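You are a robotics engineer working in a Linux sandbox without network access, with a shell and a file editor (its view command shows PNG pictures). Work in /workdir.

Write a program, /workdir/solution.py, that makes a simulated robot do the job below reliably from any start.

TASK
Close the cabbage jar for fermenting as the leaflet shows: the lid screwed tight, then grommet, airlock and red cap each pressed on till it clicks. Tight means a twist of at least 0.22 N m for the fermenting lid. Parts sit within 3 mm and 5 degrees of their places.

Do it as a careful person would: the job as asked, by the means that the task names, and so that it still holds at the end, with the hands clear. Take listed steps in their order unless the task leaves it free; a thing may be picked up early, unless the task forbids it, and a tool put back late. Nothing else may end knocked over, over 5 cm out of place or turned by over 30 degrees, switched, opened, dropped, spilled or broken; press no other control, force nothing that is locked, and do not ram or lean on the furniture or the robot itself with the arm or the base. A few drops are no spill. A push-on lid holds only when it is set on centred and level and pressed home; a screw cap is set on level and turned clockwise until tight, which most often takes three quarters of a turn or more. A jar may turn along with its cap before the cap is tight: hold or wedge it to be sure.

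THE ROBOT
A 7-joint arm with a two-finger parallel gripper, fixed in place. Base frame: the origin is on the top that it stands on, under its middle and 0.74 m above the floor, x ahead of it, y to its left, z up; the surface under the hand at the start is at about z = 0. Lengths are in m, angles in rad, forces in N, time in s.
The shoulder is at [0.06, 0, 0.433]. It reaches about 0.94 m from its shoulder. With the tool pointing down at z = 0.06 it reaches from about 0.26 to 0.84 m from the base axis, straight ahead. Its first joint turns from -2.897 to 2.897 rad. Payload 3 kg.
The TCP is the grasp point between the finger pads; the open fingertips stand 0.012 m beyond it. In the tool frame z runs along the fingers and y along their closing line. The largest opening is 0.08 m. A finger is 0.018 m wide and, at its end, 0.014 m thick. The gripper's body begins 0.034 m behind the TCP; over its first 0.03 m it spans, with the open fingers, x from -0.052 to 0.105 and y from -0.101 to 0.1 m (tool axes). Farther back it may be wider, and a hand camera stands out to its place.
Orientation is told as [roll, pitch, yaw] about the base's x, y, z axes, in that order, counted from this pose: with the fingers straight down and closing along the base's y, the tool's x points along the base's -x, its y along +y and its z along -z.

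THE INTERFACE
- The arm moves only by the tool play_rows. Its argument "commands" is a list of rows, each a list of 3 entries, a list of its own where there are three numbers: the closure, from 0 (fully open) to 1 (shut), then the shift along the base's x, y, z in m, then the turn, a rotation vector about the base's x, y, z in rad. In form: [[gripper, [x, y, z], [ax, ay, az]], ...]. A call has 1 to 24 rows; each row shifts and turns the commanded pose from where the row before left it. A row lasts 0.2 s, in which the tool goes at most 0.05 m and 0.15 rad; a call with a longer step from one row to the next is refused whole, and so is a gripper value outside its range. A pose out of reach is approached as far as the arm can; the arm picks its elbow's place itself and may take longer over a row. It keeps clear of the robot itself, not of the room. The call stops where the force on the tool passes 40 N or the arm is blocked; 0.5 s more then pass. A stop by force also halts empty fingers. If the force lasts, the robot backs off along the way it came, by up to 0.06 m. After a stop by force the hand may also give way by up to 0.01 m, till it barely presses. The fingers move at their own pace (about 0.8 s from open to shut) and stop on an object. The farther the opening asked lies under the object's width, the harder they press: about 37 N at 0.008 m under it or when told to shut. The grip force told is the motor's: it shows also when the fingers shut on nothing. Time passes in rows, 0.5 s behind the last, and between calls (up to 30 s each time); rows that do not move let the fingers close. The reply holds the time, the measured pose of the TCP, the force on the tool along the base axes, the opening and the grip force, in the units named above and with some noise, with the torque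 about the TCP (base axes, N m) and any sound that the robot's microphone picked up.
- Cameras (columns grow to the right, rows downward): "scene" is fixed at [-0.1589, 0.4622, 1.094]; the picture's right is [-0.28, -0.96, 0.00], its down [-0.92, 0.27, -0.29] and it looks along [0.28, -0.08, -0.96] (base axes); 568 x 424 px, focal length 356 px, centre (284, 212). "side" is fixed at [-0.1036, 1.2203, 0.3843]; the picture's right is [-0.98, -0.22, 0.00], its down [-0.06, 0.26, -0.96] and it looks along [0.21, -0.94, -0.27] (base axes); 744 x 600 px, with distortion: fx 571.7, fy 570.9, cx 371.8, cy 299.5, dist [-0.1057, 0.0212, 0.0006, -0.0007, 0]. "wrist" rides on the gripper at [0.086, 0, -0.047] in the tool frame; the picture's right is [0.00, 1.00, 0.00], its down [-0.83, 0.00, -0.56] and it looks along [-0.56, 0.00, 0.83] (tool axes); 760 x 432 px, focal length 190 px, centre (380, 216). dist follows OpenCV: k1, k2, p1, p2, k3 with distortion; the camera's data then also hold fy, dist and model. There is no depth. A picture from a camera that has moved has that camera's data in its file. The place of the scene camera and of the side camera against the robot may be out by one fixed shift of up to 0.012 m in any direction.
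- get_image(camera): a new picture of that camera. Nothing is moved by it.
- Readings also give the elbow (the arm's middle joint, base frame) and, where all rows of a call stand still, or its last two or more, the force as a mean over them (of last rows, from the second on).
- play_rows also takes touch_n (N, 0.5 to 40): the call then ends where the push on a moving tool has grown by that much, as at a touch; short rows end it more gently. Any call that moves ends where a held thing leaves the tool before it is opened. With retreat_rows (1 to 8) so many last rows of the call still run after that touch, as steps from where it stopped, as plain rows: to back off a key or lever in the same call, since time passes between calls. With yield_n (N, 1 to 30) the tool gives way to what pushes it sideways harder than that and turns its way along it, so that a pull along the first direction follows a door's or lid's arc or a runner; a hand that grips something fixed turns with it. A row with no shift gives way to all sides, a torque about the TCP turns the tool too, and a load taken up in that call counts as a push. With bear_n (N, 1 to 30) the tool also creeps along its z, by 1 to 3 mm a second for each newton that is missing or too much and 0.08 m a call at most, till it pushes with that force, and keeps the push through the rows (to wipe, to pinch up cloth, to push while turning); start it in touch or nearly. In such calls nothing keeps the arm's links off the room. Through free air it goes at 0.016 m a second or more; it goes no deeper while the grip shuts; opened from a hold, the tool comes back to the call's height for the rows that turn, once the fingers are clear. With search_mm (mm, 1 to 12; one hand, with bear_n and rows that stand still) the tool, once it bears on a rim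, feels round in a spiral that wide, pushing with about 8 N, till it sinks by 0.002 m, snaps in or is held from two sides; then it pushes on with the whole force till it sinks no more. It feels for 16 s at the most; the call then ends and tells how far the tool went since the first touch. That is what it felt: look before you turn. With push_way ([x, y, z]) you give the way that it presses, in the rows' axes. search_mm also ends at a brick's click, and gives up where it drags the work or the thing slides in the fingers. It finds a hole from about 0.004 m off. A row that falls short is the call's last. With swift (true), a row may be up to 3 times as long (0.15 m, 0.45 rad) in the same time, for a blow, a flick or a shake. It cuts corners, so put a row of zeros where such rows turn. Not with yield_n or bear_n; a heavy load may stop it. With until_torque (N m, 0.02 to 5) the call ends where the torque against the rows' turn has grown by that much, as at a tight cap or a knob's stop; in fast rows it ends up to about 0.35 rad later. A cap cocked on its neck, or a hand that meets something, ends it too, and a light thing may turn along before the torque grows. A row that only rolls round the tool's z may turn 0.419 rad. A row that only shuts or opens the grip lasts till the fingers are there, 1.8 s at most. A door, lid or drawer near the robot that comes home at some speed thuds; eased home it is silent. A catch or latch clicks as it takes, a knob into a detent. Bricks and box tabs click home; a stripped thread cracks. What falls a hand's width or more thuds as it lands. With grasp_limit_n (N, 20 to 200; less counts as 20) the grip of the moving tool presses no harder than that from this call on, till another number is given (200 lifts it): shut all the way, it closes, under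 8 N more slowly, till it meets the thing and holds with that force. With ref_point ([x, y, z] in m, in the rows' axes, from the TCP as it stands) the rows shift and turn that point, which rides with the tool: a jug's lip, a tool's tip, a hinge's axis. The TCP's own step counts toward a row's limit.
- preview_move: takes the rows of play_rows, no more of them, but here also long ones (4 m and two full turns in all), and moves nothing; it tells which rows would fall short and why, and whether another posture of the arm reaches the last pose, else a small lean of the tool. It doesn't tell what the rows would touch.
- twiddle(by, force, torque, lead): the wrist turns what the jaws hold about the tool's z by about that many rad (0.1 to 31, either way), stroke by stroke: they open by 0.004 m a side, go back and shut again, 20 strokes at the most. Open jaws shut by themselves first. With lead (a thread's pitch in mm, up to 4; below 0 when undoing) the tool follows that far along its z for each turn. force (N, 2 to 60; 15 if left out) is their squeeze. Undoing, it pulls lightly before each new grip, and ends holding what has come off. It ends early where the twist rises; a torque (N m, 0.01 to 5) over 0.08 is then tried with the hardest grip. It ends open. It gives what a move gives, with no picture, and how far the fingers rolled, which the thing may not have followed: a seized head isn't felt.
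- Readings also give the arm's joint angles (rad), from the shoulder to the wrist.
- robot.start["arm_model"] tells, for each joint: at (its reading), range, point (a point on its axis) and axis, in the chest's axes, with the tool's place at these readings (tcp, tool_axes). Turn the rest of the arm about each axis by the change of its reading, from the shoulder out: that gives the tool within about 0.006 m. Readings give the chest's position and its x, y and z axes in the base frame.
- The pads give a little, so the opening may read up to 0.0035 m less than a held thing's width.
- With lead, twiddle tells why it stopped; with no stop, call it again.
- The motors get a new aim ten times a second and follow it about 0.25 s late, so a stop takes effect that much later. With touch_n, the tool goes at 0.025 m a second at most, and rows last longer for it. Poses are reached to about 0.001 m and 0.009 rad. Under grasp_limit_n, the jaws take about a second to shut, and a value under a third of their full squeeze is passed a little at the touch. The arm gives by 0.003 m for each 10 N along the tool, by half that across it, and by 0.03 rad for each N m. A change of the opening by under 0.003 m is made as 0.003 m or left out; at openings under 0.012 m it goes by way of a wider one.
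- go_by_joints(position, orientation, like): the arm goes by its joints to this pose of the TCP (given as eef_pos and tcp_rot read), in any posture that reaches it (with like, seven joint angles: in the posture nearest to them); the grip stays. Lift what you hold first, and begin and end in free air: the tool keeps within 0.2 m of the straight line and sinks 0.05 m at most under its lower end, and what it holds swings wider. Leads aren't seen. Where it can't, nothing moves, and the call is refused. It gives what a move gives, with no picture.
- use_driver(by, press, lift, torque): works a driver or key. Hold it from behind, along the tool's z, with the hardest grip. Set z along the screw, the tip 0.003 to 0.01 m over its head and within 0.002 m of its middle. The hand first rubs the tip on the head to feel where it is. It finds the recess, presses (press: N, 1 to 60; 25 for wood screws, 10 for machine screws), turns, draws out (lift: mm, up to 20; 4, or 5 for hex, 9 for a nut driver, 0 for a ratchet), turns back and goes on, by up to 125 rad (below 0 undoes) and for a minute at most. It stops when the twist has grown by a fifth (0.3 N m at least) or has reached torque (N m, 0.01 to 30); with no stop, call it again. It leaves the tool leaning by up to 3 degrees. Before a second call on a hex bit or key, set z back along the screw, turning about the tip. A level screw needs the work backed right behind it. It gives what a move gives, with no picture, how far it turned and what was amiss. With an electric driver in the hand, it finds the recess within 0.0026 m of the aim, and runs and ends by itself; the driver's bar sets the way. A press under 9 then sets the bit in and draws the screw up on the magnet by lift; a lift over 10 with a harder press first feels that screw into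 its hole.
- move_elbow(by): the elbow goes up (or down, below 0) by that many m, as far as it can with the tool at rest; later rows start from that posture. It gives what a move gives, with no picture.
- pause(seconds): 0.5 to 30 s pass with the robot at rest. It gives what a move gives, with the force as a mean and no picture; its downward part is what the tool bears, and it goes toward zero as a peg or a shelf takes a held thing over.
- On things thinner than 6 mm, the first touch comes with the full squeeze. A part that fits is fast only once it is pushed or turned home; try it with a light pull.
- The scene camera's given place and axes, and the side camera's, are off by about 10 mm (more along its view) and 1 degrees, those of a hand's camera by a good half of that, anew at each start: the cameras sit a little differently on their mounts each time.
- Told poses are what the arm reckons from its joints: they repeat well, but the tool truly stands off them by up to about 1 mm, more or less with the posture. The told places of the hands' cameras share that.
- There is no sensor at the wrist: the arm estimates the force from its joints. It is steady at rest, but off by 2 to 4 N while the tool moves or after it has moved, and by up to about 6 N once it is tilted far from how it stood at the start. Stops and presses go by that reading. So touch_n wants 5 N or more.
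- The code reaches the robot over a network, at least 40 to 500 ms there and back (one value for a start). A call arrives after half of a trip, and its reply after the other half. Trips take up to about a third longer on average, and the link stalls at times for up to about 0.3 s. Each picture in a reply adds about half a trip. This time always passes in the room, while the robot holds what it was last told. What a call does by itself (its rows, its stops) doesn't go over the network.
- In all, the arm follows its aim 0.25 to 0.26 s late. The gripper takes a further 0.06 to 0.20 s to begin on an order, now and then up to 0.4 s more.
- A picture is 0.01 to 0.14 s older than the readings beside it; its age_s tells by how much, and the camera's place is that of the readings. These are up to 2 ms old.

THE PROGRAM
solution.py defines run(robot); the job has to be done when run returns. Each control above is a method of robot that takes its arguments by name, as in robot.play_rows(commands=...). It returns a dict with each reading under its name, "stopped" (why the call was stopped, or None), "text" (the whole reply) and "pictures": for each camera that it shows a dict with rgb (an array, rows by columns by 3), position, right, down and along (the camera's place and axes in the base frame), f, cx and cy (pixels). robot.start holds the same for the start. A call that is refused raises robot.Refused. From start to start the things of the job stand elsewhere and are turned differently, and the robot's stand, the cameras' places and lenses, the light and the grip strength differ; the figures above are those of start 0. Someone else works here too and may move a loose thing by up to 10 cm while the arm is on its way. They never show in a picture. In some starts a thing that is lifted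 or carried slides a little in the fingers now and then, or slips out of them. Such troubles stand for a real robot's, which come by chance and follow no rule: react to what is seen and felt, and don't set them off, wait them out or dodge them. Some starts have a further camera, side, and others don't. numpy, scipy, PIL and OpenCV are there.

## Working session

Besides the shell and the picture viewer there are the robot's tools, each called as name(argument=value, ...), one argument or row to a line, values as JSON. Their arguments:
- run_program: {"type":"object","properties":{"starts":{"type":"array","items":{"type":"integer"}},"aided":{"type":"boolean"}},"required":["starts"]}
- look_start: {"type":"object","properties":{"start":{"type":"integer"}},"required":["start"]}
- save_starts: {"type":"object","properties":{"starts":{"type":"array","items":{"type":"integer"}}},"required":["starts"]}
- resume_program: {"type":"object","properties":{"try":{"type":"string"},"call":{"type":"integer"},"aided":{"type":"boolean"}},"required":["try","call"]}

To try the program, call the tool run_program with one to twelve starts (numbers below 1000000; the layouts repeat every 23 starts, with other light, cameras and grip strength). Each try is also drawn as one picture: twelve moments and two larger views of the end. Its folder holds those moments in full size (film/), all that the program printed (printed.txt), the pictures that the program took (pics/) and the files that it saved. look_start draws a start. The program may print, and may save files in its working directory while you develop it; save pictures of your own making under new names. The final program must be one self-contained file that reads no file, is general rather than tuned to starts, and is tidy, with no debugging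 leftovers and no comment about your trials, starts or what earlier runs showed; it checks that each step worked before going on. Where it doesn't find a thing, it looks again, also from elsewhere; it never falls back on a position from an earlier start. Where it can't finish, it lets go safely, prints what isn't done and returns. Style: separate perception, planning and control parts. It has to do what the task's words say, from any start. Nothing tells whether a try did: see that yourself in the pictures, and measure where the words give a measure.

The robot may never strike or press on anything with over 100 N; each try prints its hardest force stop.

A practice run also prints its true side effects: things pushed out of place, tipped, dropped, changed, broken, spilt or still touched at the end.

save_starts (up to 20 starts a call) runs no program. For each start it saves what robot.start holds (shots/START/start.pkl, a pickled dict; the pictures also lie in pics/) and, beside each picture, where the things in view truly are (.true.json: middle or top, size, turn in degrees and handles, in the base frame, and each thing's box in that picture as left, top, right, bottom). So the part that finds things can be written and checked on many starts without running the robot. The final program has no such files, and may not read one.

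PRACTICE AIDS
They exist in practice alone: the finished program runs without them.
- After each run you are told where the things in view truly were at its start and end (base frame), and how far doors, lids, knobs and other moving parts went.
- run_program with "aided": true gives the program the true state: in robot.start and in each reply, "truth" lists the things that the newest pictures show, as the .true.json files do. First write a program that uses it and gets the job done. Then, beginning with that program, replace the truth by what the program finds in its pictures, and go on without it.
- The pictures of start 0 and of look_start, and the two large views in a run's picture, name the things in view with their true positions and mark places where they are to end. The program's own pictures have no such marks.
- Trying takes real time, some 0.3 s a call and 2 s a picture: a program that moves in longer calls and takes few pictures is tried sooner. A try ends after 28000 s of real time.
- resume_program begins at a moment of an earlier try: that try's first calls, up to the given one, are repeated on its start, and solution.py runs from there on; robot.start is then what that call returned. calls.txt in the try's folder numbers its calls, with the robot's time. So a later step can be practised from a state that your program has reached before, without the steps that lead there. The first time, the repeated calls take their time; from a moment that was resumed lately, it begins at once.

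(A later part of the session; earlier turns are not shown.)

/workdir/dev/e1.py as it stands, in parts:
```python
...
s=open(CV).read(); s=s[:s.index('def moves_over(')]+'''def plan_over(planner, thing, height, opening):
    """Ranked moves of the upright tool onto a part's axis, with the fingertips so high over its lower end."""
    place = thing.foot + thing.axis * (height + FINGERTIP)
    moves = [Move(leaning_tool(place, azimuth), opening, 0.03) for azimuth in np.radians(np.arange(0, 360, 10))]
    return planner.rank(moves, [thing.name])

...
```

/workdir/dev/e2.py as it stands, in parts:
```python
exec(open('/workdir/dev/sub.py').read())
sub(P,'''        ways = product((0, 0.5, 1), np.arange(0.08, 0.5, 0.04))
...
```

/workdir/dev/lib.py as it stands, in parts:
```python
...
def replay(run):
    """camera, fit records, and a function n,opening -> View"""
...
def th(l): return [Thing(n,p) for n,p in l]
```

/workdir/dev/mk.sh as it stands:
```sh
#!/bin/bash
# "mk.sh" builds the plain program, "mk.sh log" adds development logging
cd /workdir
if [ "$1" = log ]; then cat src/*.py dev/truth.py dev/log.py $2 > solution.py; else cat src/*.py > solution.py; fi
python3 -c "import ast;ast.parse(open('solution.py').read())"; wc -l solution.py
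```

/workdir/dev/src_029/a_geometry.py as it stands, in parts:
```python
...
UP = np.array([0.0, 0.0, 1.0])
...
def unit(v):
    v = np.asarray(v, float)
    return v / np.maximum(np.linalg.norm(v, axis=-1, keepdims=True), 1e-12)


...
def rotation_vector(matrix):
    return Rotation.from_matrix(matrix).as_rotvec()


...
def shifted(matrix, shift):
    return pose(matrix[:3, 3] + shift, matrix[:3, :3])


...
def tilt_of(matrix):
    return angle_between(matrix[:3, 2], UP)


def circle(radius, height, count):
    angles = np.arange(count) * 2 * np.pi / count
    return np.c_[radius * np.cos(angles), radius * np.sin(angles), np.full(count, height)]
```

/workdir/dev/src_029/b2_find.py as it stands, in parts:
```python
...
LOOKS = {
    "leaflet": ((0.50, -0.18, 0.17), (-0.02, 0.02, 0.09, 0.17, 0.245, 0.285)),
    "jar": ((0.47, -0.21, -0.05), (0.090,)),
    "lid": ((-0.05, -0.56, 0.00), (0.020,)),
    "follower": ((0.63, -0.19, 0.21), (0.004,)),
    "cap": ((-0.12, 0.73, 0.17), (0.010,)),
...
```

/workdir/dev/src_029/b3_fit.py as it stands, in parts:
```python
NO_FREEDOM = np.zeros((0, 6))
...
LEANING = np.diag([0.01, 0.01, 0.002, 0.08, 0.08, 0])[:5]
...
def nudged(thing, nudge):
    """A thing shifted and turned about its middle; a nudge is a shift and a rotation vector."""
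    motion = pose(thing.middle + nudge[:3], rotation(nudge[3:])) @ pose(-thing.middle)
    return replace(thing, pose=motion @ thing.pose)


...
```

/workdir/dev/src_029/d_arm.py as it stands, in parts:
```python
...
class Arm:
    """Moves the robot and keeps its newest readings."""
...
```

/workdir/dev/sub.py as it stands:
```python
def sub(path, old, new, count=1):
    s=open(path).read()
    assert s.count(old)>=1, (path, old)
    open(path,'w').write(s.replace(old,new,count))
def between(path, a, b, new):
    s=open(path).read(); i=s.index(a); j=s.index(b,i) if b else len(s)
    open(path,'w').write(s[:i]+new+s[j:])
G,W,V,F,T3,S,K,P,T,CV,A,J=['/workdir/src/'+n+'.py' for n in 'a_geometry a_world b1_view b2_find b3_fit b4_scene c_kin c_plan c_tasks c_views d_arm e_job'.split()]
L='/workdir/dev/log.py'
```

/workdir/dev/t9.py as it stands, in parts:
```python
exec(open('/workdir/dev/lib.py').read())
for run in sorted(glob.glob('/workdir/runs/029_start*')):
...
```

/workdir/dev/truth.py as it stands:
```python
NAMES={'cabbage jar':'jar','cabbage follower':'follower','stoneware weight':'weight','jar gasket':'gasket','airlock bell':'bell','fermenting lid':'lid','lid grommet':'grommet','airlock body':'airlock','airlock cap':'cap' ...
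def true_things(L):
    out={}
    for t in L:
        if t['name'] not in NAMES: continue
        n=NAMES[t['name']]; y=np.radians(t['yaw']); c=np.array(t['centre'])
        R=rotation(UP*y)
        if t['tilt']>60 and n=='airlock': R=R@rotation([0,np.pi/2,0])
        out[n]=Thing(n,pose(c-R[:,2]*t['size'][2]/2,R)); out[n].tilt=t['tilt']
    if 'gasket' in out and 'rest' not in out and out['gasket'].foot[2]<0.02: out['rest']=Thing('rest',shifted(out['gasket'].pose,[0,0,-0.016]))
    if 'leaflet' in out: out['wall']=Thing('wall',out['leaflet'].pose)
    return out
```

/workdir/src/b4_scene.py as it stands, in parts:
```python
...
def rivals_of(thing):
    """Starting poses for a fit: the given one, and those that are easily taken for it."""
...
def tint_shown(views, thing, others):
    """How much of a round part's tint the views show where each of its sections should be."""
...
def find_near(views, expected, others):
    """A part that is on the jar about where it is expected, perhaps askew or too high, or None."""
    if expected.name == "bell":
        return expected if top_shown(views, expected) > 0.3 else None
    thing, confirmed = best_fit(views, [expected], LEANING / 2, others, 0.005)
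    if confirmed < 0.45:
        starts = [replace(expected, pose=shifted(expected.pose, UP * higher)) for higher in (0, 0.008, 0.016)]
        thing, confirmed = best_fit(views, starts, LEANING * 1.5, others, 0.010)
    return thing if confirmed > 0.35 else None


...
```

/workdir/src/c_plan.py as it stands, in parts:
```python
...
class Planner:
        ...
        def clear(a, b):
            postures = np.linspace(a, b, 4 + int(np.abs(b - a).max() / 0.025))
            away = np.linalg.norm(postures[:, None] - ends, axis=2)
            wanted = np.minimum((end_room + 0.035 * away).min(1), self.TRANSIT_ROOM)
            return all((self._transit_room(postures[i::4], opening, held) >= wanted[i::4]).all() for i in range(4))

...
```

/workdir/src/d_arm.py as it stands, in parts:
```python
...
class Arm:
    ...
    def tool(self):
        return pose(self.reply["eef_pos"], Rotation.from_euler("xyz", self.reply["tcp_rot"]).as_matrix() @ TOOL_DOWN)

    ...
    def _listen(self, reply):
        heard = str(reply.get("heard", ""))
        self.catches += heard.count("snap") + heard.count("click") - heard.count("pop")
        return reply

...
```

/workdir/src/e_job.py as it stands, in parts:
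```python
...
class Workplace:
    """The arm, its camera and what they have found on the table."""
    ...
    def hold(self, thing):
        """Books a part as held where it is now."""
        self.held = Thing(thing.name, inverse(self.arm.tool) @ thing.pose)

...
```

```bash
cd /workdir; cat > dev/log.py <<'EOF'
# ---- development logging ----
import pickle as _pickle
_T={}; _n=[0,0]; _rec=[]
def _log(*a): print(*a,flush=True)
def _pic(self):
    self.hold(2); o=self._listen(self.robot.get_image(camera='wrist')); _n[0]+=1; _T.clear()
    for t in o.get('truth',[]): _T[NAMES.get(t['name'])]=t
    if o.get('heard'): _log('   HEARD in picture',o['heard'])
    return o['pictures']['wrist']
Arm.picture=_pic
_no=Arm._note
def _note(self,r):
    _n[1]+=1
    if r.get('heard'): _log('   HEARD',r['heard'],'t',r['clock'],r['eef_pos'],r['contact_force'])
    if r['stopped']: _log('   stop t',r['clock'],r['eef_pos'],r['contact_force'],r['stopped'][:70])
    return _no(self,r)
Arm._note=_note
_sw=Arm.swing
def _swing(self,j,t):
    ok=_sw(self,j,t)
    if not ok: _log('   REFUSED',np.round(self.joints,2),np.round(j,2))
    elif np.abs(self.joints-j).max()>0.6: _log('   posture off',np.round(self.joints-j,2))
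    return ok
Arm.swing=_swing
def _err(t):
    u=_T.get(t.name)
    return 'tilt %.0f'%np.degrees(tilt_of(t.pose)) if not u else 'err %s tilt %.0f/%d'%(np.round((t.middle-u['centre'])*1000,1),np.degrees(tilt_of(t.pose)),u['tilt'])
def _trace(cls,name):
    g=getattr(cls,name)
    def w(self,*a):
        _log(name,*[x for x in a if isinstance(x,str)],'t',self.arm.reply['clock'],np.round(self.arm.tool[:3,3],4))
        return g(self,*a)
    setattr(cls,name,w)
for _k in ('take','set_down','let_go','set_on_jar','inspect','screw_lid','press_home','reseat','find_again','withdraw','recover','find_jar_again'): _trace(Job,_k)
_su=Workplace.survey
def _survey(self):
    _su(self); _log('survey',_n[0],'pics',np.round(self.camera.correction[:3,3]*1000,1),np.round(np.degrees(rotation_vector(self.camera.correction[:3,:3])),2),sorted(set(LOOKS)-set(self.things)))
    _n.append(1)
    _pickle.dump((self.camera.correction,{k:t.pose for k,t in self.things.items()}),open('state.pkl','wb'))
Workplace.survey=_survey
_fi=find
def find(views,name,*a,**k):
    on=len(_n)>2
    if on: _n.append(1)
    t=_fi(views,name,*a,**k)
    if on: _n.pop()
    if on or t is None: _log('  find',name,t and (np.round(t.middle,3),_err(t)))
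    return t
_ts=top_shown
def top_shown(v,t):
    c=_ts(v,t); _log('  pic',_n[0],'top_shown %.2f'%c); return c
_ho=Arm.hold
def _hold(self,rows=1,**o):
    r=_ho(self,rows,**o)
    if o: _log('   bear',o,self.reply['eef_pos'],self.reply['contact_force'])
    return r
Arm.hold=_hold
_lo=Workplace.look
def _look(self):
    v=_lo(self); v.n=_n[0]; return v
Workplace.look=_look
_fit=fit
def fit(views,things,freedom,others=(),reach=0.005,jointly=False,camera_freedom=NO_FREEDOM):
    out=_fit(views,things,freedom,others,reach,jointly,camera_freedom)
    if len(_n)==3:
        c=views[0].camera
        _rec.append(dict(views=[(v.n,v.opening) for v in views],things=[(t.name,t.pose) for t in things],others=[(t.name,t.pose) for t in others],freedom=freedom,reach=reach,jointly=jointly,truth=dict(_T),out=[t.pose for t in out[0]],conf=out[1]))
        _pickle.dump((c.lens,c.told_mount,c.correction,_rec),open('fits.pkl','wb'))
        if jointly: _log('  pic',_n[0],'stack','+'.join(t.name for t in things),'conf',out[1].round(2),'moved',np.round((out[0][0].middle-things[0].middle)*1000,1),_err(out[0][0]))
    return out
_bf=best_fit
def best_fit(views,starts,freedom,others,reach):
    t,c=_bf(views,starts,freedom,others,reach)
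    if len(_n)==3: _log('  pic',_n[0],'fit',t.name,len(starts),'conf %.2f'%c,'moved',np.round((t.middle-starts[0].middle)*1000,1),_err(t),'w %.4f'%views[0].opening)
    return t,c
_pr=Arm.press
def _press(self,most):
    pl=Arm.play; rows=[]; z=self.tool[2,3]; out=unit(self.tool[:3,3]*(1,1,0)); side=np.cross(UP,out)
    def play(s,steps,**o):
        r=pl(s,steps,**o); F=s.force; rows.append('%.1f(%+.0f,%+.0f,%.0f)'%((z-s.tool[2,3])*1000,F@out,F@side,F[2])); return r
    Arm.play=play
    try: _pr(self,most)
    finally: Arm.play=pl; _log('   press',' '.join(rows),'catches',self.catches)
Arm.press=_press
_run=run
def run(robot):
    try: _run(robot)
    finally: print('pics',_n[0],'calls',_n[1]); print(' '*1900+'.')
EOF
cat > dev/sum.py <<'EOF'
import sys,glob,re
for d in sorted(glob.glob(f'/workdir/runs/{sys.argv[1]}_start*'),key=lambda x:int(x.split('start')[1])):
    t=open(d+'/printed.txt').read().splitlines()
    print(d.split('/')[-1], '|', ' | '.join(l.strip()[:70] for l in t if re.match(r'(\w+: |Stopped|The jar|Traceback|\w*Error|pics|reseat)',l) or 'REFUSED' in l or '40 N' in l or 'thud' in l or 'crack' in l or 'pop' in l))
EOF
python3 - <<'EOF'
exec(open('/workdir/dev/sub.py').read())
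sub(S,'''    thing, confirmed = best_fit(views, [expected], LEANING / 2, others, 0.005)
    if confirmed < 0.45:
        starts = [replace(expected, pose=shifted(expected.pose, UP * higher)) for higher in (0, 0.008, 0.016)]
''','''    thing, confirmed = best_fit(views, [expected], LEANING / 2, others, 0.005)
    if confirmed < 0.45 or (expected.name == "gasket" and tint_shown(views, thing, others) < 0.6):
        starts = [nudged(expected, np.r_[UP * higher, 0, 0, 0]) for higher in (0, 0.008, 0.016)]
        starts += [nudged(expected, np.r_[UP * 0.012, lean]) for lean in circle(0.2, 0, 6)]
''')
EOF
cat > dev/t_flip.py <<'EOF'
exec(open('/workdir/dev/lib.py').read())
cam,rec,view=replay('029_start2')
for r in rec:
    if r['things'][0][0]=='airlock' and len(r['views'])==1:
        n=r['views'][0][0]; t=th(r['things'])[0]; u=r['truth'].get('airlock')
        V=[view(*v) for v in r['views']]
        if tilt_of(t.pose)>1:
            res=[]
            for st in rivals_of(t):
                (f,),(c,)=fit(V,[st],r['freedom'],th(r['others']),r['reach'])
                res.append((round(c,2),round(tint_shown(V,f,th(r['others'])),2),np.round((f.middle-u['centre'])*1000).tolist() if u else None))
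            print(n,res)
EOF
python3 dev/t_flip.py
```

```text
66 [(np.float64(0.6), 0.52, [14.0, -12.0, -0.0]), (np.float64(0.73), 0.99, [2.0, 1.0, -0.0])]
67 [(np.float64(0.53), 0.5, [14.0, -12.0, -0.0]), (np.float64(0.77), 0.96, [2.0, 0.0, -0.0])]
68 [(np.float64(0.49), 0.51, [14.0, -13.0, -0.0]), (np.float64(0.77), 0.98, [2.0, 0.0, -0.0])]
72 [(np.float64(0.61), 0.51, [16.0, -11.0, -0.0]), (np.float64(0.75), 0.99, [2.0, 0.0, -0.0])]
73 [(np.float64(0.53), 0.49, [16.0, -11.0, -0.0]), (np.float64(0.75), 0.95, [2.0, 0.0, -0.0])]
74 [(np.float64(0.48), 0.49, [16.0, -10.0, -0.0]), (np.float64(0.77), 0.97, [2.0, 1.0, -0.0])]
```

```bash
cd /workdir; dev/mk.sh log
```

```text
1850 solution.py
```

run_program(
  starts=[11,12,13],
  aided=true,
)

```text
start 11: the program ran to its end; ended at 1022 s after 666 calls; force stops 0; side effects: none; picture: runs/046_start11/film.png
truly, at the start (base frame, m): cabbage jar middle [0.739, 0.048, 0.075], turned -153.0 degrees; cabbage follower middle [0.577, 0.34, 0.023], turned 129.0 degrees; stoneware weight middle [0.749, 0.457, 0.014], turned -95.0 degrees; jar gasket middle [0.866, 0.231, 0.018], turned -131.0 degrees; airlock bell middle [0.468, -0.196, 0.018], turned 63.0 degrees; fermenting lid middle [0.531, -0.035, 0.019], turned 100.0 degrees; lid grommet middle [0.342, 0.047, 0.009], turned -52.0 degrees; airlock body middle [0.292, -0.195, 0.018], turned -84.0 degrees; airlock cap middle [0.33, -0.096, 0.006], turned -80.0 degrees; airlock block middle [0.389, 0.021, 0.012], turned -135.0 degrees
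truly, at the end (base frame, m): cabbage jar middle [0.739, 0.048, 0.075], turned -158.0 degrees; cabbage follower middle [0.739, 0.048, 0.115], turned -35.0 degrees; stoneware weight middle [0.738, 0.047, 0.111], turned -90.0 degrees; jar gasket middle [0.74, 0.047, 0.132], turned 177.0 degrees; airlock bell middle [0.738, 0.046, 0.208], turned -15.0 degrees; fermenting lid middle [0.739, 0.048, 0.153], turned 164.0 degrees; lid grommet middle [0.739, 0.048, 0.171], turned 141.0 degrees; airlock body middle [0.739, 0.048, 0.201], turned -59.0 degrees; airlock cap middle [0.739, 0.048, 0.237], turned -55.0 degrees; airlock block middle [0.389, 0.021, 0.012], turned -135.0 degrees
.2785]
  pic 95 fit cap 1 conf 0.86 moved [ 1.5 -0.7 -1. ] err [ 0.2 -1.  -0. ] tilt 1/0 w 0.0799
press_home cap t 985.7 [0.6989 0.0448 0.3045]
   stop t 995.4 [0.7372, 0.0476, 0.2565] [-1.9, -0.7, 1.7] stopped in row 9: the force on the tool changed by as much as was aske
   HEARD snap t 1007.8 [0.7374, 0.0478, 0.2552] [-2.3, -0.7, 11.4]
   press 0.0(-2,-1,1) 0.0(-2,-1,3) 0.1(-1,-1,5) 0.1(-1,-0,5) 0.2(-2,-1,7) 0.2(-1,-1,8) 0.3(-2,-1,10) 0.3(-2,-1,10) 0.4(-2,-1,11) 1.3(-2,-1,11) 1.2(-1,-1,6) 0.2(-2,-1,0) catches 3
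The jar is closed.
withdraw t 1012.3 [0.7364 0.0479 0.2869]
pics 95 calls 571
                                                                                                                                                                                                                                                                                                                                                                                                                                                                                                                                                                                                                                                                                                                                                                                                                                                                                                                                                                                                                                                                                                                                                                                                                                                                                                                                                                                                                                                                                                                                                                                                                                                                                                                                                                                                                                                                                                                                                                            .

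start 12: the program ran to its end; ended at 858 s after 560 calls; force stops 0; side effects: none; picture: runs/046_start12/film.png
truly, at the start (base frame, m): cabbage jar middle [0.689, 0.12, 0.075], turned -54.0 degrees; cabbage follower middle [0.451, 0.361, 0.023], turned -131.0 degrees; stoneware weight middle [0.721, 0.53, 0.014], turned -68.0 degrees; jar gasket middle [0.818, 0.308, 0.018], turned -116.0 degrees; airlock bell middle [0.298, -0.02, 0.018], turned 155.0 degrees; fermenting lid middle [0.486, -0.069, 0.019], turned 130.0 degrees; lid grommet middle [0.615, -0.03, 0.009], turned 76.0 degrees; airlock body middle [0.489, 0.16, 0.018], turned -17.0 degrees; airlock cap middle [0.316, -0.166, 0.006], turned -107.0 degrees; airlock block middle [0.389, 0.021, 0.012], turned -135.0 degrees
truly, at the end (base frame, m): cabbage jar middle [0.689, 0.12, 0.075], turned -58.0 degrees; cabbage follower middle [0.69, 0.119, 0.115], turned 35.0 degrees; stoneware weight middle [0.69, 0.12, 0.111], turned -102.0 degrees; jar gasket middle [0.69, 0.12, 0.132], turned -172.0 degrees; airlock bell middle [0.69, 0.12, 0.208], turned 167.0 degrees; fermenting lid middle [0.689, 0.12, 0.153], turned 164.0 degrees; lid grommet middle [0.689, 0.12, 0.171], turned 18.0 degrees; airlock body middle [0.689, 0.12, 0.201], turned 80.0 degrees; airlock cap middle [0.689, 0.12, 0.237], turned -13.0 degrees; airlock block middle [0.389, 0.021, 0.012], turned -135.0 degrees
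814.3 [0.688  0.1205 0.2783]
  pic 85 fit cap 1 conf 0.77 moved [ 0.4  0.5 -1.4] err [ 0.5  0.2 -1.4] tilt 1/0 w 0.0800
press_home cap t 823.5 [0.689  0.1194 0.3051]
   stop t 834.2 [0.6897, 0.1196, 0.2571] [0.7, 0.3, 1.4] stopped in row 10: the force on the tool changed by as much as was ask
   HEARD snap t 845.0 [0.6894, 0.1199, 0.2556] [-0.1, 0.3, 9.4]
   press 0.0(+1,+0,1) 0.1(+1,-0,2) 0.1(+0,-0,4) 0.1(+2,-0,5) 0.2(+0,-0,6) 0.3(+1,-0,8) 0.4(+0,-0,9) 0.4(+1,-0,9) 1.5(-0,+0,9) 1.4(+2,-0,4) 0.6(+1,-0,-0) catches 3
The jar is closed.
withdraw t 849.3 [0.6891 0.1198 0.2868]
pics 85 calls 474
                                                                                                                                                                                                                                                                                                                                                                                                                                                                                                                                                                                                                                                                                                                                                                                                                                                                                                                                                                                                                                                                                                                                                                                                                                                                                                                                                                                                                                                                                                                                                                                                                                                                                                                                                                                                                                                                          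                                                                                                  .

start 13: the program ran to its end; ended at 874 s after 535 calls; force stops 0; side effects: none; picture: runs/046_start13/film.png
truly, at the start (base frame, m): cabbage jar middle [0.509, -0.013, 0.075], turned 128.0 degrees; cabbage follower middle [0.369, 0.239, 0.023], turned -166.0 degrees; stoneware weight middle [0.585, 0.309, 0.014], turned -52.0 degrees; jar gasket middle [0.736, 0.075, 0.018], turned -111.0 degrees; airlock bell middle [0.378, -0.046, 0.018], turned -130.0 degrees; fermenting lid middle [0.375, -0.219, 0.019], turned -135.0 degrees; lid grommet middle [0.217, -0.312, 0.009], turned -16.0 degrees; airlock body middle [0.241, -0.048, 0.018], turned 49.0 degrees; airlock cap middle [0.23, -0.228, 0.006], turned -44.0 degrees
truly, at the end (base frame, m): cabbage jar middle [0.509, -0.012, 0.075], turned 124.0 degrees; cabbage follower middle [0.509, -0.012, 0.115], turned -80.0 degrees; stoneware weight middle [0.51, -0.012, 0.111], turned 65.0 degrees; jar gasket middle [0.509, -0.012, 0.132], turned -52.0 degrees; airlock bell middle [0.508, -0.014, 0.208], turned -10.0 degrees; fermenting lid middle [0.509, -0.012, 0.153], turned -145.0 degrees; lid grommet middle [0.509, -0.012, 0.171], turned 108.0 degrees; airlock body middle [0.509, -0.012, 0.201], turned -1.0 degrees; airlock cap middle [0.51, -0.013, 0.238], turned 53.0 degrees; airlock block middle [0.247, -0.12, 0.012], turned -135.0 degrees
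9]
   HEARD snap t 834.0 [0.5091, -0.0107, 0.2568] [-0.5, 2.6, 1.1]
   stop t 834.0 [0.5091, -0.0107, 0.2568] [-0.5, 2.6, 1.1] stopped in row 9: the force on the tool changed by as much as was aske
   press 0.0(-0,+2,1) 0.0(-1,+2,2) 0.1(-2,+2,5) 0.1(-0,+2,6) 0.1(+0,+2,6) 0.1(-0,+2,8) 0.2(-1,+2,11) 0.2(-2,+2,13) 0.2(-2,+2,13) 0.2(-0,+3,15) 0.2(-1,+2,17) 0.3(-2,+2,20) 0.3(-3,+2,22) 0.3(-1,+2,21) 0.3(-1,+2,23) 0.4(-2,+4,25) 0.4(-3,+2,28) 0.4(-0,+1,27) 0.4(-1,+3,29) 0.4(-2,+2,32) 0.3(-1,+3,17) 0.0(-1,+2,4) catches 3
The jar is closed.
withdraw t 865.0 [ 0.5087 -0.0102  0.2859]
pics 79 calls 456
                                                                                                                                                                                                                                                                                                                                                                                                                                                                                                                                                                                                                                                                                                                                                                                                                                                                                                                                                                                                                                                                                                                                                                                                                                                                                                                                                                                                                                                                                                                                                                                                                                                                                                                                                                                                                                                                          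                                                                                                  .
```

```bash
cd /workdir; python3 dev/sum.py 046; cut -c1-260 runs/046_start13/printed.txt | head -150
```

```text
046_start11 | grommet: it is not where it was | grommet: it is not where it was | reseat t 641.9 [0.7385 0.0474 0.2317] | grommet: the hand met something on its way down | The jar is closed. | pics 95 calls 571
046_start12 | follower: it is not where it was | REFUSED [-0.41  0.47 -0.34  2.82 -0.85 -0.2  -3.2 ] [-0.13 -0.36 -0.57 | The jar is closed. | pics 85 calls 474
046_start13 | lid: it has slipped out of the fingers | cap: it is not where it was | The jar is closed. | pics 79 calls 456
survey 11 pics [ -3.6  -0.5 -16.5] [-0.3  -0.46 -0.06] []
take follower t 48.9 [ 0.4197 -0.0208  0.3403]
  pic 12 fit follower 1 conf 0.71 moved [0.2 0.2 0. ] err [ 0.4  0.9 -0.5] tilt 0/0 w 0.0355
  pic 13 fit follower 1 conf 0.72 moved [0.3 0.1 0. ] err [ 0.7  1.1 -0.5] tilt 0/0 w 0.0355
  pic 14 fit follower 1 conf 0.71 moved [0.2 0.2 0. ] err [ 0.9  1.3 -0.5] tilt 0/0 w 0.0154
set_on_jar follower t 94.3 [0.3694 0.2401 0.1071]
  pic 15 fit follower 1 conf 0.65 moved [ 0.5 -0.   0.1] err [ 0.2  0.7 -0.5] tilt 0/0 w 0.0154
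  pic 15 stack jar conf [0.47] moved [-0.7  0.3  0. ] err [0.2 0.8 0. ] tilt 0/0
  pic 16 fit follower 1 conf 0.63 moved [-0.1  0.2 -0.3] err [ 0.2  1.  -0.8] tilt 0/0 w 0.0154
  pic 16 stack jar conf [0.51] moved [-0.2  0.   0. ] err [0.1 0.8 0. ] tilt 0/0
   stop t 114.9 [0.5089, -0.0125, 0.1289] [0.0, 2.2, 1.1] stopped in row 7: the force on the tool changed by as much as was aske
let_go t 114.9 [ 0.5089 -0.0125  0.1289]
inspect follower t 120.2 [ 0.5091 -0.0124  0.2087]
  pic 18 fit follower 1 conf 0.68 moved [ 0.6 -0.2  0.2] err [ 0.7  0.7 -0.3] tilt 0/0 w 0.0794
press_home follower t 137.3 [ 0.5086 -0.0125  0.2099]
take weight t 137.3 [ 0.5086 -0.0125  0.2099]
  pic 19 fit weight 1 conf 0.65 moved [ 0.4 -0.1  0. ] err [0.3 0.6 0. ] tilt 0/0 w 0.0595
  pic 20 fit weight 1 conf 0.46 moved [ 0.8 -0.1  0. ] err [1.  0.5 0. ] tilt 0/0 w 0.0595
  pic 21 fit weight 1 conf 0.46 moved [-0.1 -0.   0. ] err [ 0.9  0.5 -0.1] tilt 0/0 w 0.0393
set_on_jar weight t 160.3 [0.5856 0.3086 0.1003]
  pic 22 fit weight 1 conf 0.70 moved [1.1 0.  0.6] err [0.7 1.6 0.9] tilt 0/0 w 0.0393
  pic 22 stack jar conf [0.58] moved [0.8 0.5 0. ] err [0.9 1.4 0. ] tilt 0/0
  pic 23 fit weight 1 conf 0.71 moved [-0.2 -0.4  0.1] err [0.1 1.7 1.2] tilt 0/0 w 0.0393
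  pic 23 stack jar conf [0.55] moved [-0.2 -0.1  0. ] err [0.7 1.3 0. ] tilt 0/0
   stop t 185.0 [0.5094, -0.0108, 0.1264] [0.1, 2.1, -0.8] stopped in row 5: the force on the tool changed by as much as was aske
let_go t 185.0 [ 0.5094 -0.0108  0.1264]
inspect weight t 189.8 [ 0.509  -0.0108  0.2014]
  pic 25 fit weight 1 conf 0.73 moved [ 0.3  0.  -0.5] err [ 0.7  1.2 -0. ] tilt 0/0 w 0.0800
press_home weight t 204.0 [ 0.5095 -0.012   0.2103]
take gasket t 204.0 [ 0.5095 -0.012   0.2103]
  pic 26 fit gasket 1 conf 0.90 moved [-0.2  0.5  0. ] err [0.6 1.  0.3] tilt 0/0 w 0.0270
  pic 27 fit gasket 1 conf 0.78 moved [-0.1  0.   0. ] err [0.6 1.  0.3] tilt 0/0 w 0.0270
  pic 28 fit gasket 1 conf 0.55 moved [-2.6  1.   0. ] err [-2.   3.  -0.8] tilt 0/0 w 0.0057
set_on_jar gasket t 227.2 [0.8039 0.0637 0.0933]
  pic 29 fit gasket 1 conf 0.66 moved [ 1.  -0.1 -0.2] err [-2.3 -0.7 -0.8] tilt 2/1 w 0.0057
  pic 29 stack jar conf [0.54] moved [-0.3 -0.2  0. ] err [0.4 1.1 0. ] tilt 0/0
  pic 30 fit gasket 1 conf 0.70 moved [1.1 0.5 0.9] err [-1.2 -0.4 -0.6] tilt 0/0 w 0.0057
  pic 30 stack jar conf [0.4] moved [-0.6 -0.6  0. ] err [-0.2  0.5  0. ] tilt 0/0
let_go t 245.0 [0.5527 0.0417 0.1663]
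inspect gasket t 249.7 [0.5524 0.0413 0.2318]
  pic 32 fit gasket 1 conf 0.82 moved [0.9 0.6 0.4] err [0.6 0.1 0.6] tilt 1/0 w 0.0796
press_home gasket t 265.5 [ 0.5084 -0.0123  0.21  ]
take lid t 265.5 [ 0.5084 -0.0123  0.21  ]
  pic 33 fit lid 1 conf 0.64 moved [ 0.3 -0.3  0. ] err [ 0.4  0.1 -0.4] tilt 0/0 w 0.0578
  pic 34 fit lid 1 conf 0.56 moved [ 0.2 -0.1  0. ] err [ 0.6  0.  -0.4] tilt 0/0 w 0.0578
  pic 35 fit lid 1 conf 0.63 moved [-0.2  0.1  0. ] err [ 0.4  0.4 -0.4] tilt 0/0 w 0.0384
   stop t 287.5 [0.3758, -0.2186, 0.0788] [0.8, 0.2, 1.7] stopped in row 9: the held thing left the tool; the commanded pose is 
lid: it has slipped out of the fingers
recover lid t 287.5 [ 0.3758 -0.2186  0.0788]
find_again lid t 291.5 [ 0.3754 -0.2183  0.1285]
  find lid (array([ 0.372, -0.213,  0.019]), 'err [-0.1  0.3 -0.4] tilt 0/0')
take lid t 305.5 [ 0.3748 -0.2189  0.2201]
  pic 39 fit lid 1 conf 0.64 moved [ 0.2 -0.5  0. ] err [ 0.2 -0.2 -0.4] tilt 0/0 w 0.0580
  pic 40 fit lid 1 conf 0.58 moved [0.3 0.3 0. ] err [ 0.4  0.1 -0.4] tilt 0/0 w 0.0580
  pic 41 fit lid 1 conf 0.53 moved [-0.1  0.4  0. ] err [ 1.3  0.5 -0.4] tilt 0/0 w 0.0382
set_on_jar lid t 325.1 [ 0.3721 -0.2131  0.1066]
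  pic 42 fit lid 1 conf 0.63 moved [1.2 0.7 0.8] err [0.2 0.4 0.3] tilt 0/0 w 0.0382
  pic 42 stack jar conf [0.65] moved [0.2 1.4 0. ] err [0.  1.9 0. ] tilt 0/0
  pic 43 fit lid 1 conf 0.61 moved [-0.3  0.3  0.1] err [0.3 0.8 0.3] tilt 0/0 w 0.0382
  pic 43 stack jar conf [0.61] moved [-1.3 -2.   0. ] err [-1.3 -0.1  0. ] tilt 0/0
   stop t 347.1 [0.5091, -0.0128, 0.177] [3.6, 2.6, 1.2] stopped in row 5: the force on the tool changed by as much as was aske
let_go t 347.1 [ 0.5091 -0.0128  0.177 ]
inspect lid t 350.7 [ 0.5074 -0.0135  0.2093]
  pic 45 fit lid 1 conf 0.66 moved [2.3 0.8 0.3] err [ 1.   0.7 -0.1] tilt 0/0 w 0.0800
screw_lid t 367.5 [ 0.5076 -0.0128  0.2373]
   stop t 382.1 [0.5103, -0.0123, 0.1741] [0.9, -0.4, 0.4] stopped in row 4: the force on the tool changed by as much as was aske
   stop t 415.0 [0.5097, -0.0131, 0.1704] [1.5, 2.1, 0.8] stopped in row 5: the force on the tool changed by as much as was aske
   stop t 450.0 [0.5092, -0.0124, 0.1709] [1.3, 2.9, 0.2] the twist at the wrist rose to the torque asked for
   stop t 451.7 [0.5093, -0.0122, 0.1682] [1.5, 2.6, 0.2] stopped in row 5: the force on the tool changed by as much as was aske
   stop t 467.2 [0.5094, -0.0121, 0.1707] [0.3, 1.6, 1.5] the twist at the wrist rose to the torque asked for
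   stop t 469.1 [0.5093, -0.012, 0.1682] [-0.6, 0.7, 1.3] stopped in row 6: the force on the tool changed by as much as was aske
press_home lid t 472.0 [ 0.5094 -0.012   0.2011]
take grommet t 472.0 [ 0.5094 -0.012   0.2011]
  pic 46 fit grommet 1 conf 0.74 moved [-0.  -0.3  0. ] err [ 0.4  0.2 -0.1] tilt 0/0 w 0.0450
  pic 47 fit grommet 1 conf 0.77 moved [-0.1 -0.4  0. ] err [ 0.3 -0.2 -0.1] tilt 0/0 w 0.0450
  pic 48 fit grommet 1 conf 0.61 moved [0.7 1.7 0. ] err [ 0.9 -0.3 -0.2] tilt 0/1 w 0.0181
set_on_jar grommet t 498.1 [ 0.217  -0.3117  0.0912]
  pic 49 fit grommet 1 conf 0.61 moved [-0.3  0.   0.8] err [-0.7  1.6  0.8] tilt 0/1 w 0.0181
  pic 49 stack lid conf [0.61] moved [-0.2  0.8  0. ] err [ 0.8  0.4 -0.4] tilt 0/0
  pic 50 fit grommet 1 conf 0.71 moved [ 0.9 -0.8 -0.1] err [0.6 0.9 0.7] tilt 1/1 w 0.0226
  pic 50 stack lid conf [0.62] moved [0.2 0.1 0. ] err [ 1.   0.5 -0.4] tilt 0/0
   stop t 516.2 [0.5114, -0.0102, 0.1843] [1.4, 2.3, -0.2] stopped in row 7: the force on the tool changed by as much as was aske
let_go t 516.2 [ 0.5114 -0.0102  0.1843]
inspect grommet t 519.5 [ 0.5111 -0.0103  0.214 ]
  pic 52 fit grommet 1 conf 0.78 moved [ 0.  -0.4  0.9] err [-0.   0.1  0.8] tilt 0/0 w 0.0800
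press_home grommet t 533.0 [ 0.5098 -0.0114  0.2408]
   stop t 545.9 [0.5098, -0.0121, 0.1934] [-0.6, 0.5, 0.1] stopped in row 8: the force on the tool changed by as much as was aske
   HEARD snap t 564.3 [0.5093, -0.0122, 0.1923] [-2.7, 2.1, 20.5]
   press 0.0(-1,+0,0) 0.0(-1,+0,2) 0.0(-0,+0,4) 0.0(-0,+0,4) 0.1(-1,+0,7) 0.1(-2,+0,9) 0.2(-3,+0,12) 0.2(-3,+0,12) 0.2(-1,-0,14) 0.2(-2,-0,16) 0.3(-3,-0,19) 0.3(-3,-0,19) 0.4(-1,-0,20) 1.1(-2,+2,20) 1.1(-2,+1,9) 0.1(-2,+1,0) catches 1
take airlock t 568.9 [ 0.5097 -0.0119  0.2229]
  pic 53 fit airlock 2 conf 0.84 moved [0.5 0.4 0. ] err [ 1.2  1.  -0.2] tilt 90/90 w 0.0562
  pic 54 fit airlock 2 conf 0.82 moved [0.3 0.2 0. ] err [ 1.4  1.2 -0.2] tilt 90/90 w 0.0562
  pic 55 fit airlock 1 conf 0.83 moved [-0.  -0.4  0. ] err [ 1.4  0.8 -0.2] tilt 90/90 w 0.0355
set_on_jar airlock t 597.1 [ 0.2603 -0.0256  0.0889]
  pic 56 fit airlock 1 conf 0.74 moved [-0.1  0.2 -0.2] err [0.3 0.8 1.7] tilt 1/0 w 0.0355
  pic 56 stack lid+grommet conf [0.52 0.85] moved [-0.4  0.   0. ] err [ 0.6  0.6 -0.4] tilt 0/0
  pic 57 fit airlock 1 conf 0.74 moved [ 0.2  0.2 -0. ] err [-0.3  1.1  1.2] tilt 1/0 w 0.0355
  pic 57 stack lid+grommet conf [0.46 0.74] moved [ 0.2 -0.   0. ] err [ 0.8  0.6 -0.4] tilt 0/0
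   stop t 620.0 [0.5101, -0.0121, 0.2313] [2.9, 1.7, 2.3] stopped in row 6: the force on the tool changed by as much as was aske
let_go t 620.0 [ 0.5101 -0.0121  0.2313]
inspect airlock t 623.5 [ 0.51   -0.0118  0.2704]
  pic 59 fit airlock 1 conf 0.86 moved [ 0.4 -0.5  1. ] err [0.2 0.1 1. ] tilt 0/0 w 0.0800
press_home airlock t 642.6 [ 0.5094 -0.0117  0.3009]
   stop t 654.2 [0.5098, -0.0115, 0.2536] [-0.2, 2.3, 1.6] stopped in row 8: the force on the tool changed by as much as was aske
   HEARD snap t 668.6 [0.5097, -0.0118, 0.2524] [-1.7, 3.2, 17.0]
   press 0.0(-0,+2,1) 0.0(-1,+2,3) 0.1(+1,+3,6) 0.1(+1,+3,6) 0.1(-1,+3,9) 0.2(-1,+3,11) 0.3(-1,+3,14) 0.3(-1,+3,14) 0.3(-0,+3,16) 0.4(-2,+2,18) 1.2(-2,+3,18) 1.1(-0,+2,8) 0.4(+1,+3,0) catches 2
take bell t 673.4 [ 0.5098 -0.0114  0.2834]
  pic 60 fit bell 1 conf 0.87 moved [0.3 0.1 0. ] err [ 0.4  0.8 -0.5] tilt 0/0 w 0.0407
  pic 61 fit bell 1 conf 0.76 moved [ 0.  -0.2  0. ] err [ 0.4  0.6 -0.5] tilt 0/0 w 0.0407
  pic 62 fit bell 1 conf 0.71 moved [ 1.  -0.2  0. ] err [ 0.4  0.4 -0.5] tilt 0/0 w 0.0205
set_on_jar bell t 696.2 [ 0.3783 -0.0467  0.1097]
  pic 63 fit bell 1 conf 0.88 moved [2.  0.7 1.9] err [1.4 0.5 1.1] tilt 4/0 w 0.0199
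  pic 63 stack airlock conf [0.83] moved [-1.1  0.1  0. ] err [-0.3  0.7  0. ] tilt 0/0
  pic 64 fit bell 1 conf 0.85 moved [ 0.5 -0.3 -0.1] err [1.5 0.5 1.2] tilt 0/4 w 0.0199
  pic 64 stack airlock conf [0.9] moved [-0.  -0.1  0. ] err [-0.3  0.6  0. ] tilt 0/0
  pic 65 fit bell 1 conf 0.84 moved [-0.3  0.  -0. ] err [1.1 0.5 1.9] tilt 0/4 w 0.0199
  pic 65 stack airlock conf [0.89] moved [-0.2 -0.3  0. ] err [-0.6  0.3  0. ] tilt 0/0
let_go t 723.2 [ 0.509  -0.0119  0.2547]
inspect bell t 726.9 [ 0.5091 -0.0119  0.2992]
  pic 67 top_shown 0.97
press_home bell t 744.0 [ 0.5083 -0.0115  0.2848]
take cap t 744.0 [ 0.5083 -0.0115  0.2848]
  pic 68 fit cap 1 conf 0.10 moved [-7.9  4.8  0. ] err [ 30.  -27.9   0. ] tilt 0/0 w 0.0619
cap: it is not where it was
recover cap t 751.4 [ 0.2312 -0.2289  0.0868]
find_again cap t 755.7 [ 0.2306 -0.2288  0.1364]
  find cap (array([ 0.192, -0.195,  0.006]), 'err [-0.3  0.1  0. ] tilt 0/0')
take cap t 767.6 [ 0.2952 -0.2927  0.2199]
  pic 72 fit cap 1 conf 0.66 moved [-0.1 -1.7  0. ] err [-0.4 -1.6  0. ] tilt 0/0 w 0.0619
  pic 73 fit cap 1 conf 0.68 moved [0.2 1.3 0. ] err [-0.2 -0.3  0. ] tilt 0/0 w 0.0619
  pic 74 fit cap 1 conf 0.63 moved [0.  0.1 0. ] err [-0.2 -0.2 -0. ] tilt 0/0 w 0.0410
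set_on_jar cap t 791.5 [ 0.1912 -0.1987  0.0888]
  pic 75 fit cap 1 conf 0.95 moved [ 0.6  0.1 -1. ] err [ 0.4  0.4 -1. ] tilt 7/0 w 0.0410
  pic 75 stack airlock conf [0.92] moved [1.5 0.  0. ] err [1.  0.3 0. ] tilt 0/0
  pic 76 fit cap 1 conf 0.95 moved [-0.1  0.   0.2] err [ 0.   0.1 -1. ] tilt 1/7 w 0.0410
  pic 76 stack airlock conf [0.5] moved [0.  1.6 0. ] err [1.  1.9 0. ] tilt 0/0
  pic 77 fit cap 1 conf 0.95 moved [-0.  -0.3  0. ] err [ 0.6  0.6 -0.9] tilt 1/7 w 0.0410
  pic 77 stack airlock conf [0.66] moved [-1.5 -0.1  0. ] err [-0.5  1.8  0. ] tilt 0/0
let_go t 810.5 [ 0.5134 -0.0112  0.2544]
inspect cap t 813.5 [ 0.5129 -0.0101  0.2794]
  pic 79 fit cap 1 conf 0.86 moved [ 1.5 -1.6 -0.2] err [0.  1.2 0.8] tilt 1/0 w 0.0800
press_home cap t 823.5 [ 0.5083 -0.0101  0.3049]
   HEARD snap t 834.0 [0.5091, -0.0107, 0.2568] [-0.5, 2.6, 1.1]
   stop t 834.0 [0.5091, -0.0107, 0.2568] [-0.5, 2.6, 1.1] stopped in row 9: the force on the tool changed by as much as was aske
   press 0.0(-0,+2,1) 0.0(-1,+2,2) 0.1(-2,+2,5) 0.1(-0,+2,6) 0.1(+0,+2,6) 0.1(-0,+2,8) 0.2(-1,+2,11) 0.2(-2,+2,13) 0.2(-2,+2,13) 0.2(-0,+3,15) 0.2(-1,+2,17) 0.3(-2,+2,20) 0.3(-3,+2,22) 0.3(-1,+2,21) 0.3(-1,+2,23) 0.4(-2,+4,25) 0.4(-3,+2,28) 0.4(-0,+1,27) 0.4(-
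The jar is closed.
withdraw t 865.0 [ 0.5087 -0.0102  0.2859]
pics 79 calls 456
                                                                                                                                                                                                                                                                    
```

```bash
cd /workdir; grep -n "take grommet" -m1 runs/046_start11/printed.txt; sed -n '/^take grommet/,/^take bell/p' runs/046_start11/printed.txt | cut -c1-420 | head -80; grep -B6 -A6 REFUSED runs/046_start12/printed.txt | cut -c1-220
```

```text
74:take grommet t 441.9 [0.7392 0.0478 0.201 ]
take grommet t 441.9 [0.7392 0.0478 0.201 ]
  pic 47 fit grommet 1 conf 0.72 moved [ 0.2 -0.   0. ] err [ 0.2 -1.  -0.1] tilt 0/0 w 0.0454
  pic 48 fit grommet 1 conf 0.43 moved [ 8.6 -5.1  0. ] err [ 8.8 -6.1 -0.1] tilt 0/0 w 0.0454
grommet: it is not where it was
recover grommet t 461.1 [0.3428 0.045  0.0231]
find_again grommet t 465.0 [0.3433 0.0451 0.0726]
  find grommet (array([0.342, 0.046, 0.009]), 'err [-0.1 -0.7 -0.1] tilt 0/0')
take grommet t 482.6 [0.4111 0.0556 0.2202]
  pic 52 fit grommet 1 conf 0.70 moved [ 0.6 -0.   0. ] err [ 0.5 -0.8 -0.1] tilt 0/0 w 0.0450
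  pic 53 fit grommet 1 conf 0.59 moved [ 6.5 -6.4  0. ] err [ 7.  -7.2 -0.1] tilt 0/0 w 0.0450
grommet: it is not where it was
recover grommet t 494.9 [0.3429 0.045  0.0221]
find_again grommet t 498.9 [0.3429 0.045  0.0725]
  find grommet (array([0.342, 0.046, 0.009]), 'err [-0.  -0.9 -0.1] tilt 0/0')
take grommet t 516.8 [0.4115 0.0552 0.2198]
  pic 57 fit grommet 1 conf 0.71 moved [0.3 0.3 0. ] err [ 0.3 -0.6 -0.1] tilt 0/0 w 0.0450
  pic 58 fit grommet 1 conf 0.37 moved [-0.5 -4.4  0. ] err [-0.2 -5.  -0.1] tilt 0/0 w 0.0450
  pic 59 fit grommet 1 conf 0.89 moved [ 3.7 -5.9  0. ] err [ 4.6 -9.9 -0.1] tilt 0/0 w 0.0173
set_on_jar grommet t 536.6 [0.3434 0.0403 0.0934]
  pic 60 fit grommet 1 conf 0.40 moved [ 1.2 -0.2  4.4] err [11.2 -2.3  4.6] tilt 1/1 w 0.0173
  pic 60 fit grommet 7 conf 0.51 moved [3.1 0.2 2.1] err [13.1 -1.9  2.3] tilt 13/1 w 0.0173
  pic 60 stack lid conf [0.61] moved [-0.7 -0.   0. ] err [ 0.1 -0.3 -0.4] tilt 0/0
  pic 61 fit grommet 1 conf 0.58 moved [-0.3 -0.4  2.5] err [11.7 -7.1  1.5] tilt 1/13 w 0.0173
  pic 61 stack lid conf [0.45] moved [0. 0. 0.] err [ 0.1 -0.3 -0.4] tilt 0/0
  pic 62 fit grommet 1 conf 0.53 moved [ 0.5 -0.2 -0.2] err [12.4 -7.1  2. ] tilt 1/13 w 0.0173
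  pic 62 stack lid conf [0.33] moved [0.5 0.2 0. ] err [ 0.6 -0.1 -0.4] tilt 0/0
   stop t 558.3 [0.7338, 0.0518, 0.1936] [0.2, 0.0, 0.5] stopped in row 5: the force on the tool changed by as much as was aske
   bear {'bear_n': 7, 'push_way': [0, 0, -1]} [0.7346, 0.0517, 0.1912] [-0.1, 0.2, 6.1]
   bear {'bear_n': 7, 'push_way': [0, 0, -1], 'search_mm': 4} [0.7386, 0.0489, 0.187] [0.0, 3.8, 6.2]
let_go t 576.8 [0.7386 0.0489 0.187 ]
inspect grommet t 580.3 [0.7387 0.0481 0.2151]
  pic 64 fit grommet 1 conf 0.48 moved [-3.9 -2.1  1.6] err [ 3.7 -4.3 -7.5] tilt 2/0 w 0.0796
press_home grommet t 597.4 [0.6984 0.0451 0.2409]
   stop t 606.7 [0.7394, 0.0474, 0.202] [-0.8, 0.6, 2.3] stopped in row 3: the force on the tool changed by as much as was aske
   press 0.0(-1,+1,2) 0.0(-1,+1,4) 0.0(+0,+1,6) 0.0(+0,+1,6) 0.0(-2,+0,8) 0.0(-1,+0,9) 0.0(-1,+0,11) 0.1(-2,+0,13) 0.1(-2,+0,13) 0.0(-1,+0,14) 0.1(-1,+0,16) 0.1(-2,+0,18) 0.1(-1,+0,18) 0.1(-2,+0,19) 0.1(-1,+0,21) 0.0(-1,+0,22) 0.0(-2,+2,24) 0.1(-3,+0,25) 0.0(-1,-0,25) 0.0(-0,-0,26) 0.1(-1,+2,28) 0.1(-2,+0,30) 0.1(-2,+0,30) 0.1(-3,+2,32) 0.1(-1,+0,33) 0.0(-0,-0,18) -0.1(-0,-0,2) catches 0
reseat t 641.9 [0.7385 0.0474 0.2317]
   stop t 646.0 [0.7386, 0.0478, 0.2019] [-0.6, 0.5, 2.0] stopped in row 7: the force on the tool changed by as much as was aske
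grommet: the hand met something on its way down
recover grommet t 646.0 [0.7386 0.0478 0.2019]
find_jar_again grommet t 649.9 [0.7385 0.0482 0.2517]
  pic 66 stack lid conf [0.69] moved [-0.5 -0.7  0. ] err [-0.9 -0.9 -0.4] tilt 0/0
  pic 66 fit grommet 1 conf 0.36 moved [ 1.2 -0.2  0.5] err [ 1.3 -1.1 -5.6] tilt 2/40 w 0.0796
  pic 66 fit grommet 9 conf 0.50 moved [-0.3  0.7  4.4] err [-0.3 -0.1 -1.7] tilt 20/40 w 0.0796
take grommet t 663.5 [0.6987 0.0457 0.2409]
  pic 67 fit grommet 1 conf 0.71 moved [1.  1.  0.5] err [ 0.7  0.8 -1.2] tilt 21/40 w 0.0446
  pic 68 fit grommet 1 conf 0.43 moved [ 0.8 -0.9 -0.2] err [ 1.5 -0.  -1.4] tilt 24/40 w 0.0446
  pic 69 fit grommet 1 conf 0.48 moved [-2.1  0.8 -1.3] err [-0.6  0.8 -2.7] tilt 22/39 w 0.0245
set_on_jar grommet t 688.8 [0.7429 0.0455 0.2604]
  pic 70 fit grommet 1 conf 0.33 moved [-0.1 -0.8 -0.1] err [-0.8 -0.7 -3.2] tilt 1/17 w 0.0245
  pic 70 fit grommet 7 conf 0.52 moved [ 2.5 -1.1  1.6] err [ 1.7 -1.  -1.5] tilt 15/17 w 0.0245
  pic 70 stack lid conf [0.59] moved [ 0.2 -0.   0. ] err [-0.8 -0.9 -0.4] tilt 0/0
  pic 71 fit grommet 1 conf 0.55 moved [-1.5 -0.  -1.4] err [ 0.3 -1.  -1.3] tilt 3/4 w 0.0238
  pic 71 stack lid conf [0.53] moved [ 0.1 -0.1  0. ] err [-0.7 -1.  -0.4] tilt 0/0
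  pic 72 fit grommet 1 conf 0.62 moved [-0.1 -0.2  0.6] err [-0.1 -0.7 -1.2] tilt 0/3 w 0.0238
  pic 72 stack lid conf [0.59] moved [0.  0.1 0. ] err [-0.7 -0.9 -0.4] tilt 0/0
   stop t 714.3 [0.7419, 0.0481, 0.1869] [0.3, -1.3, 1.8] stopped in row 8: the force on the tool changed by as much as was aske
let_go t 714.3 [0.7419 0.0481 0.1869]
inspect grommet t 717.3 [0.7414 0.0482 0.2172]
  pic 74 fit grommet 1 conf 0.80 moved [-0.4  0.  -0.1] err [-1.1 -0.9 -0.2] tilt 1/0 w 0.0799
press_home grommet t 727.3 [0.6982 0.0443 0.2405]
   stop t 739.0 [0.7387, 0.0473, 0.1935] [-0.2, 0.3, 2.1] stopped in row 11: the force on the tool changed by as much as was ask
   HEARD snap t 758.8 [0.7383, 0.0473, 0.1921] [-1.2, 0.8, 20.3]
   press 0.0(+0,+0,2) 0.0(+1,+0,3) 0.0(-0,+0,6) 0.0(-0,+0,5) 0.0(-1,+0,7) 0.1(+0,+0,8) 0.1(-1,+0,10) 0.1(-0,+0,10) 0.1(+1,+0,12) 0.1(+0,+0,13) 0.2(-0,+0,15) 0.2(-1,+0,17) 0.2(-1,+0,17) 0.2(-3,+0,19) 0.3(-1,+0,20) 1.4(-1,+1,20) 1.3(+3,+1,9) 0.6(+0,+0,0) catches 1
take airlock t 763.2 [0.7379 0.0473 0.2233]
  pic 75 fit airlock 2 conf 0.76 moved [0.  0.4 0. ] err [-0.6 -0.9 -0.2] tilt 90/90 w 0.0562
  pic 76 fit airlock 2 conf 0.74 moved [ 0.2 -0.   0. ] err [-0.4 -1.  -0.2] tilt 90/90 w 0.0562
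  pic 77 fit airlock 1 conf 0.67 moved [-0.1  0.2  0. ] err [-0.5 -0.7 -0.2] tilt 90/90 w 0.0356
set_on_jar airlock t 789.1 [ 0.2946 -0.2235  0.0889]
  pic 78 fit airlock 1 conf 0.78 moved [-0.6 -1.2 -0.8] err [0.1 0.  0. ] tilt 1/0 w 0.0356
  pic 78 stack lid+grommet conf [0.57 0.86] moved [0.1 0.4 0. ] err [-0.5 -0.5 -0.4] tilt 0/0
  pic 79 fit airlock 1 conf 0.79 moved [0.1 0.7 0.2] err [-0.   0.5  0.7] tilt 0/0 w 0.0356
  pic 79 stack lid+grommet conf [0.52 0.8 ] moved [0.2 0.2 0. ] err [-0.3 -0.3 -0.4] tilt 0/0
   stop t 811.2 [0.7388, 0.0473, 0.2312] [0.6, 0.8, 4.3] stopped in row 7: the force on the tool changed by as much as was aske
let_go t 811.2 [0.7388 0.0473 0.2312]
inspect airlock t 814.6 [0.7381 0.0477 0.27  ]
  pic 81 fit airlock 1 conf 0.72 moved [-0.3 -0.7  1.2] err [-0.7 -0.1  1.2] tilt 0/0 w 0.0796
press_home airlock t 831.9 [0.6985 0.0452 0.3009]
   stop t 843.2 [0.7391, 0.0483, 0.254] [-1.4, -0.1, 2.4] stopped in row 10: the force on the tool changed by as much as was ask
   HEARD snap t 860.6 [0.7384, 0.0484, 0.2524] [-2.5, 0.1, 16.5]
   press 0.0(-1,-0,2) 0.3(-1,-0,4) 0.3(-2,-0,6) 0.3(-2,-0,6) 0.4(-2,-0,8) 0.4(-1,+0,9) 0.5(-2,+0,10) 0.5(-2,+0,10) 0.5(-2,+0,12) 0.5(-2,+0,13) 0.6(-3,+0,15) 0.6(-3,+0,16) 0.6(-3,+0,16) 1.6(-3,+0,16) 1.5(-1,-0,8) 0.7(-2,-0,1) catches 2
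press_home bell t 762.3 [0.6886 0.1204 0.2852]
take cap t 762.3 [0.6886 0.1204 0.2852]
  pic 79 fit cap 1 conf 0.78 moved [ 0.4 -0.3  0. ] err [-0.1  0.3  0. ] tilt 0/0 w 0.0620
  pic 80 fit cap 1 conf 0.64 moved [0.4 0.1 0. ] err [0.3 0.4 0. ] tilt 0/0 w 0.0620
  pic 81 fit cap 1 conf 0.71 moved [0.3 0.6 0. ] err [ 0.5  0.1 -0. ] tilt 0/0 w 0.0414
set_on_jar cap t 784.6 [ 0.3162 -0.1654  0.0852]
   REFUSED [-0.41  0.47 -0.34  2.82 -0.85 -0.2  -3.2 ] [-0.13 -0.36 -0.57  3.01 -0.43  0.47 -3.61]
  pic 82 fit cap 1 conf 0.75 moved [ 0.5 -0.4 -0.2] err [ 0.4  0.9 -0. ] tilt 1/0 w 0.0410
  pic 82 stack airlock conf [0.77] moved [ 0.6 -0.4  0. ] err [ 0.2 -0.2  0. ] tilt 0/0
  pic 83 fit cap 1 conf 0.75 moved [ 0.  -0.2 -0.3] err [-0.1  1.   0. ] tilt 1/0 w 0.0410
  pic 83 stack airlock conf [0.59] moved [-0.2 -0.1  0. ] err [ 0.  -0.2  0. ] tilt 0/0
let_go t 811.5 [0.6884 0.1206 0.252 ]
inspect cap t 814.3 [0.688  0.1205 0.2783]
```

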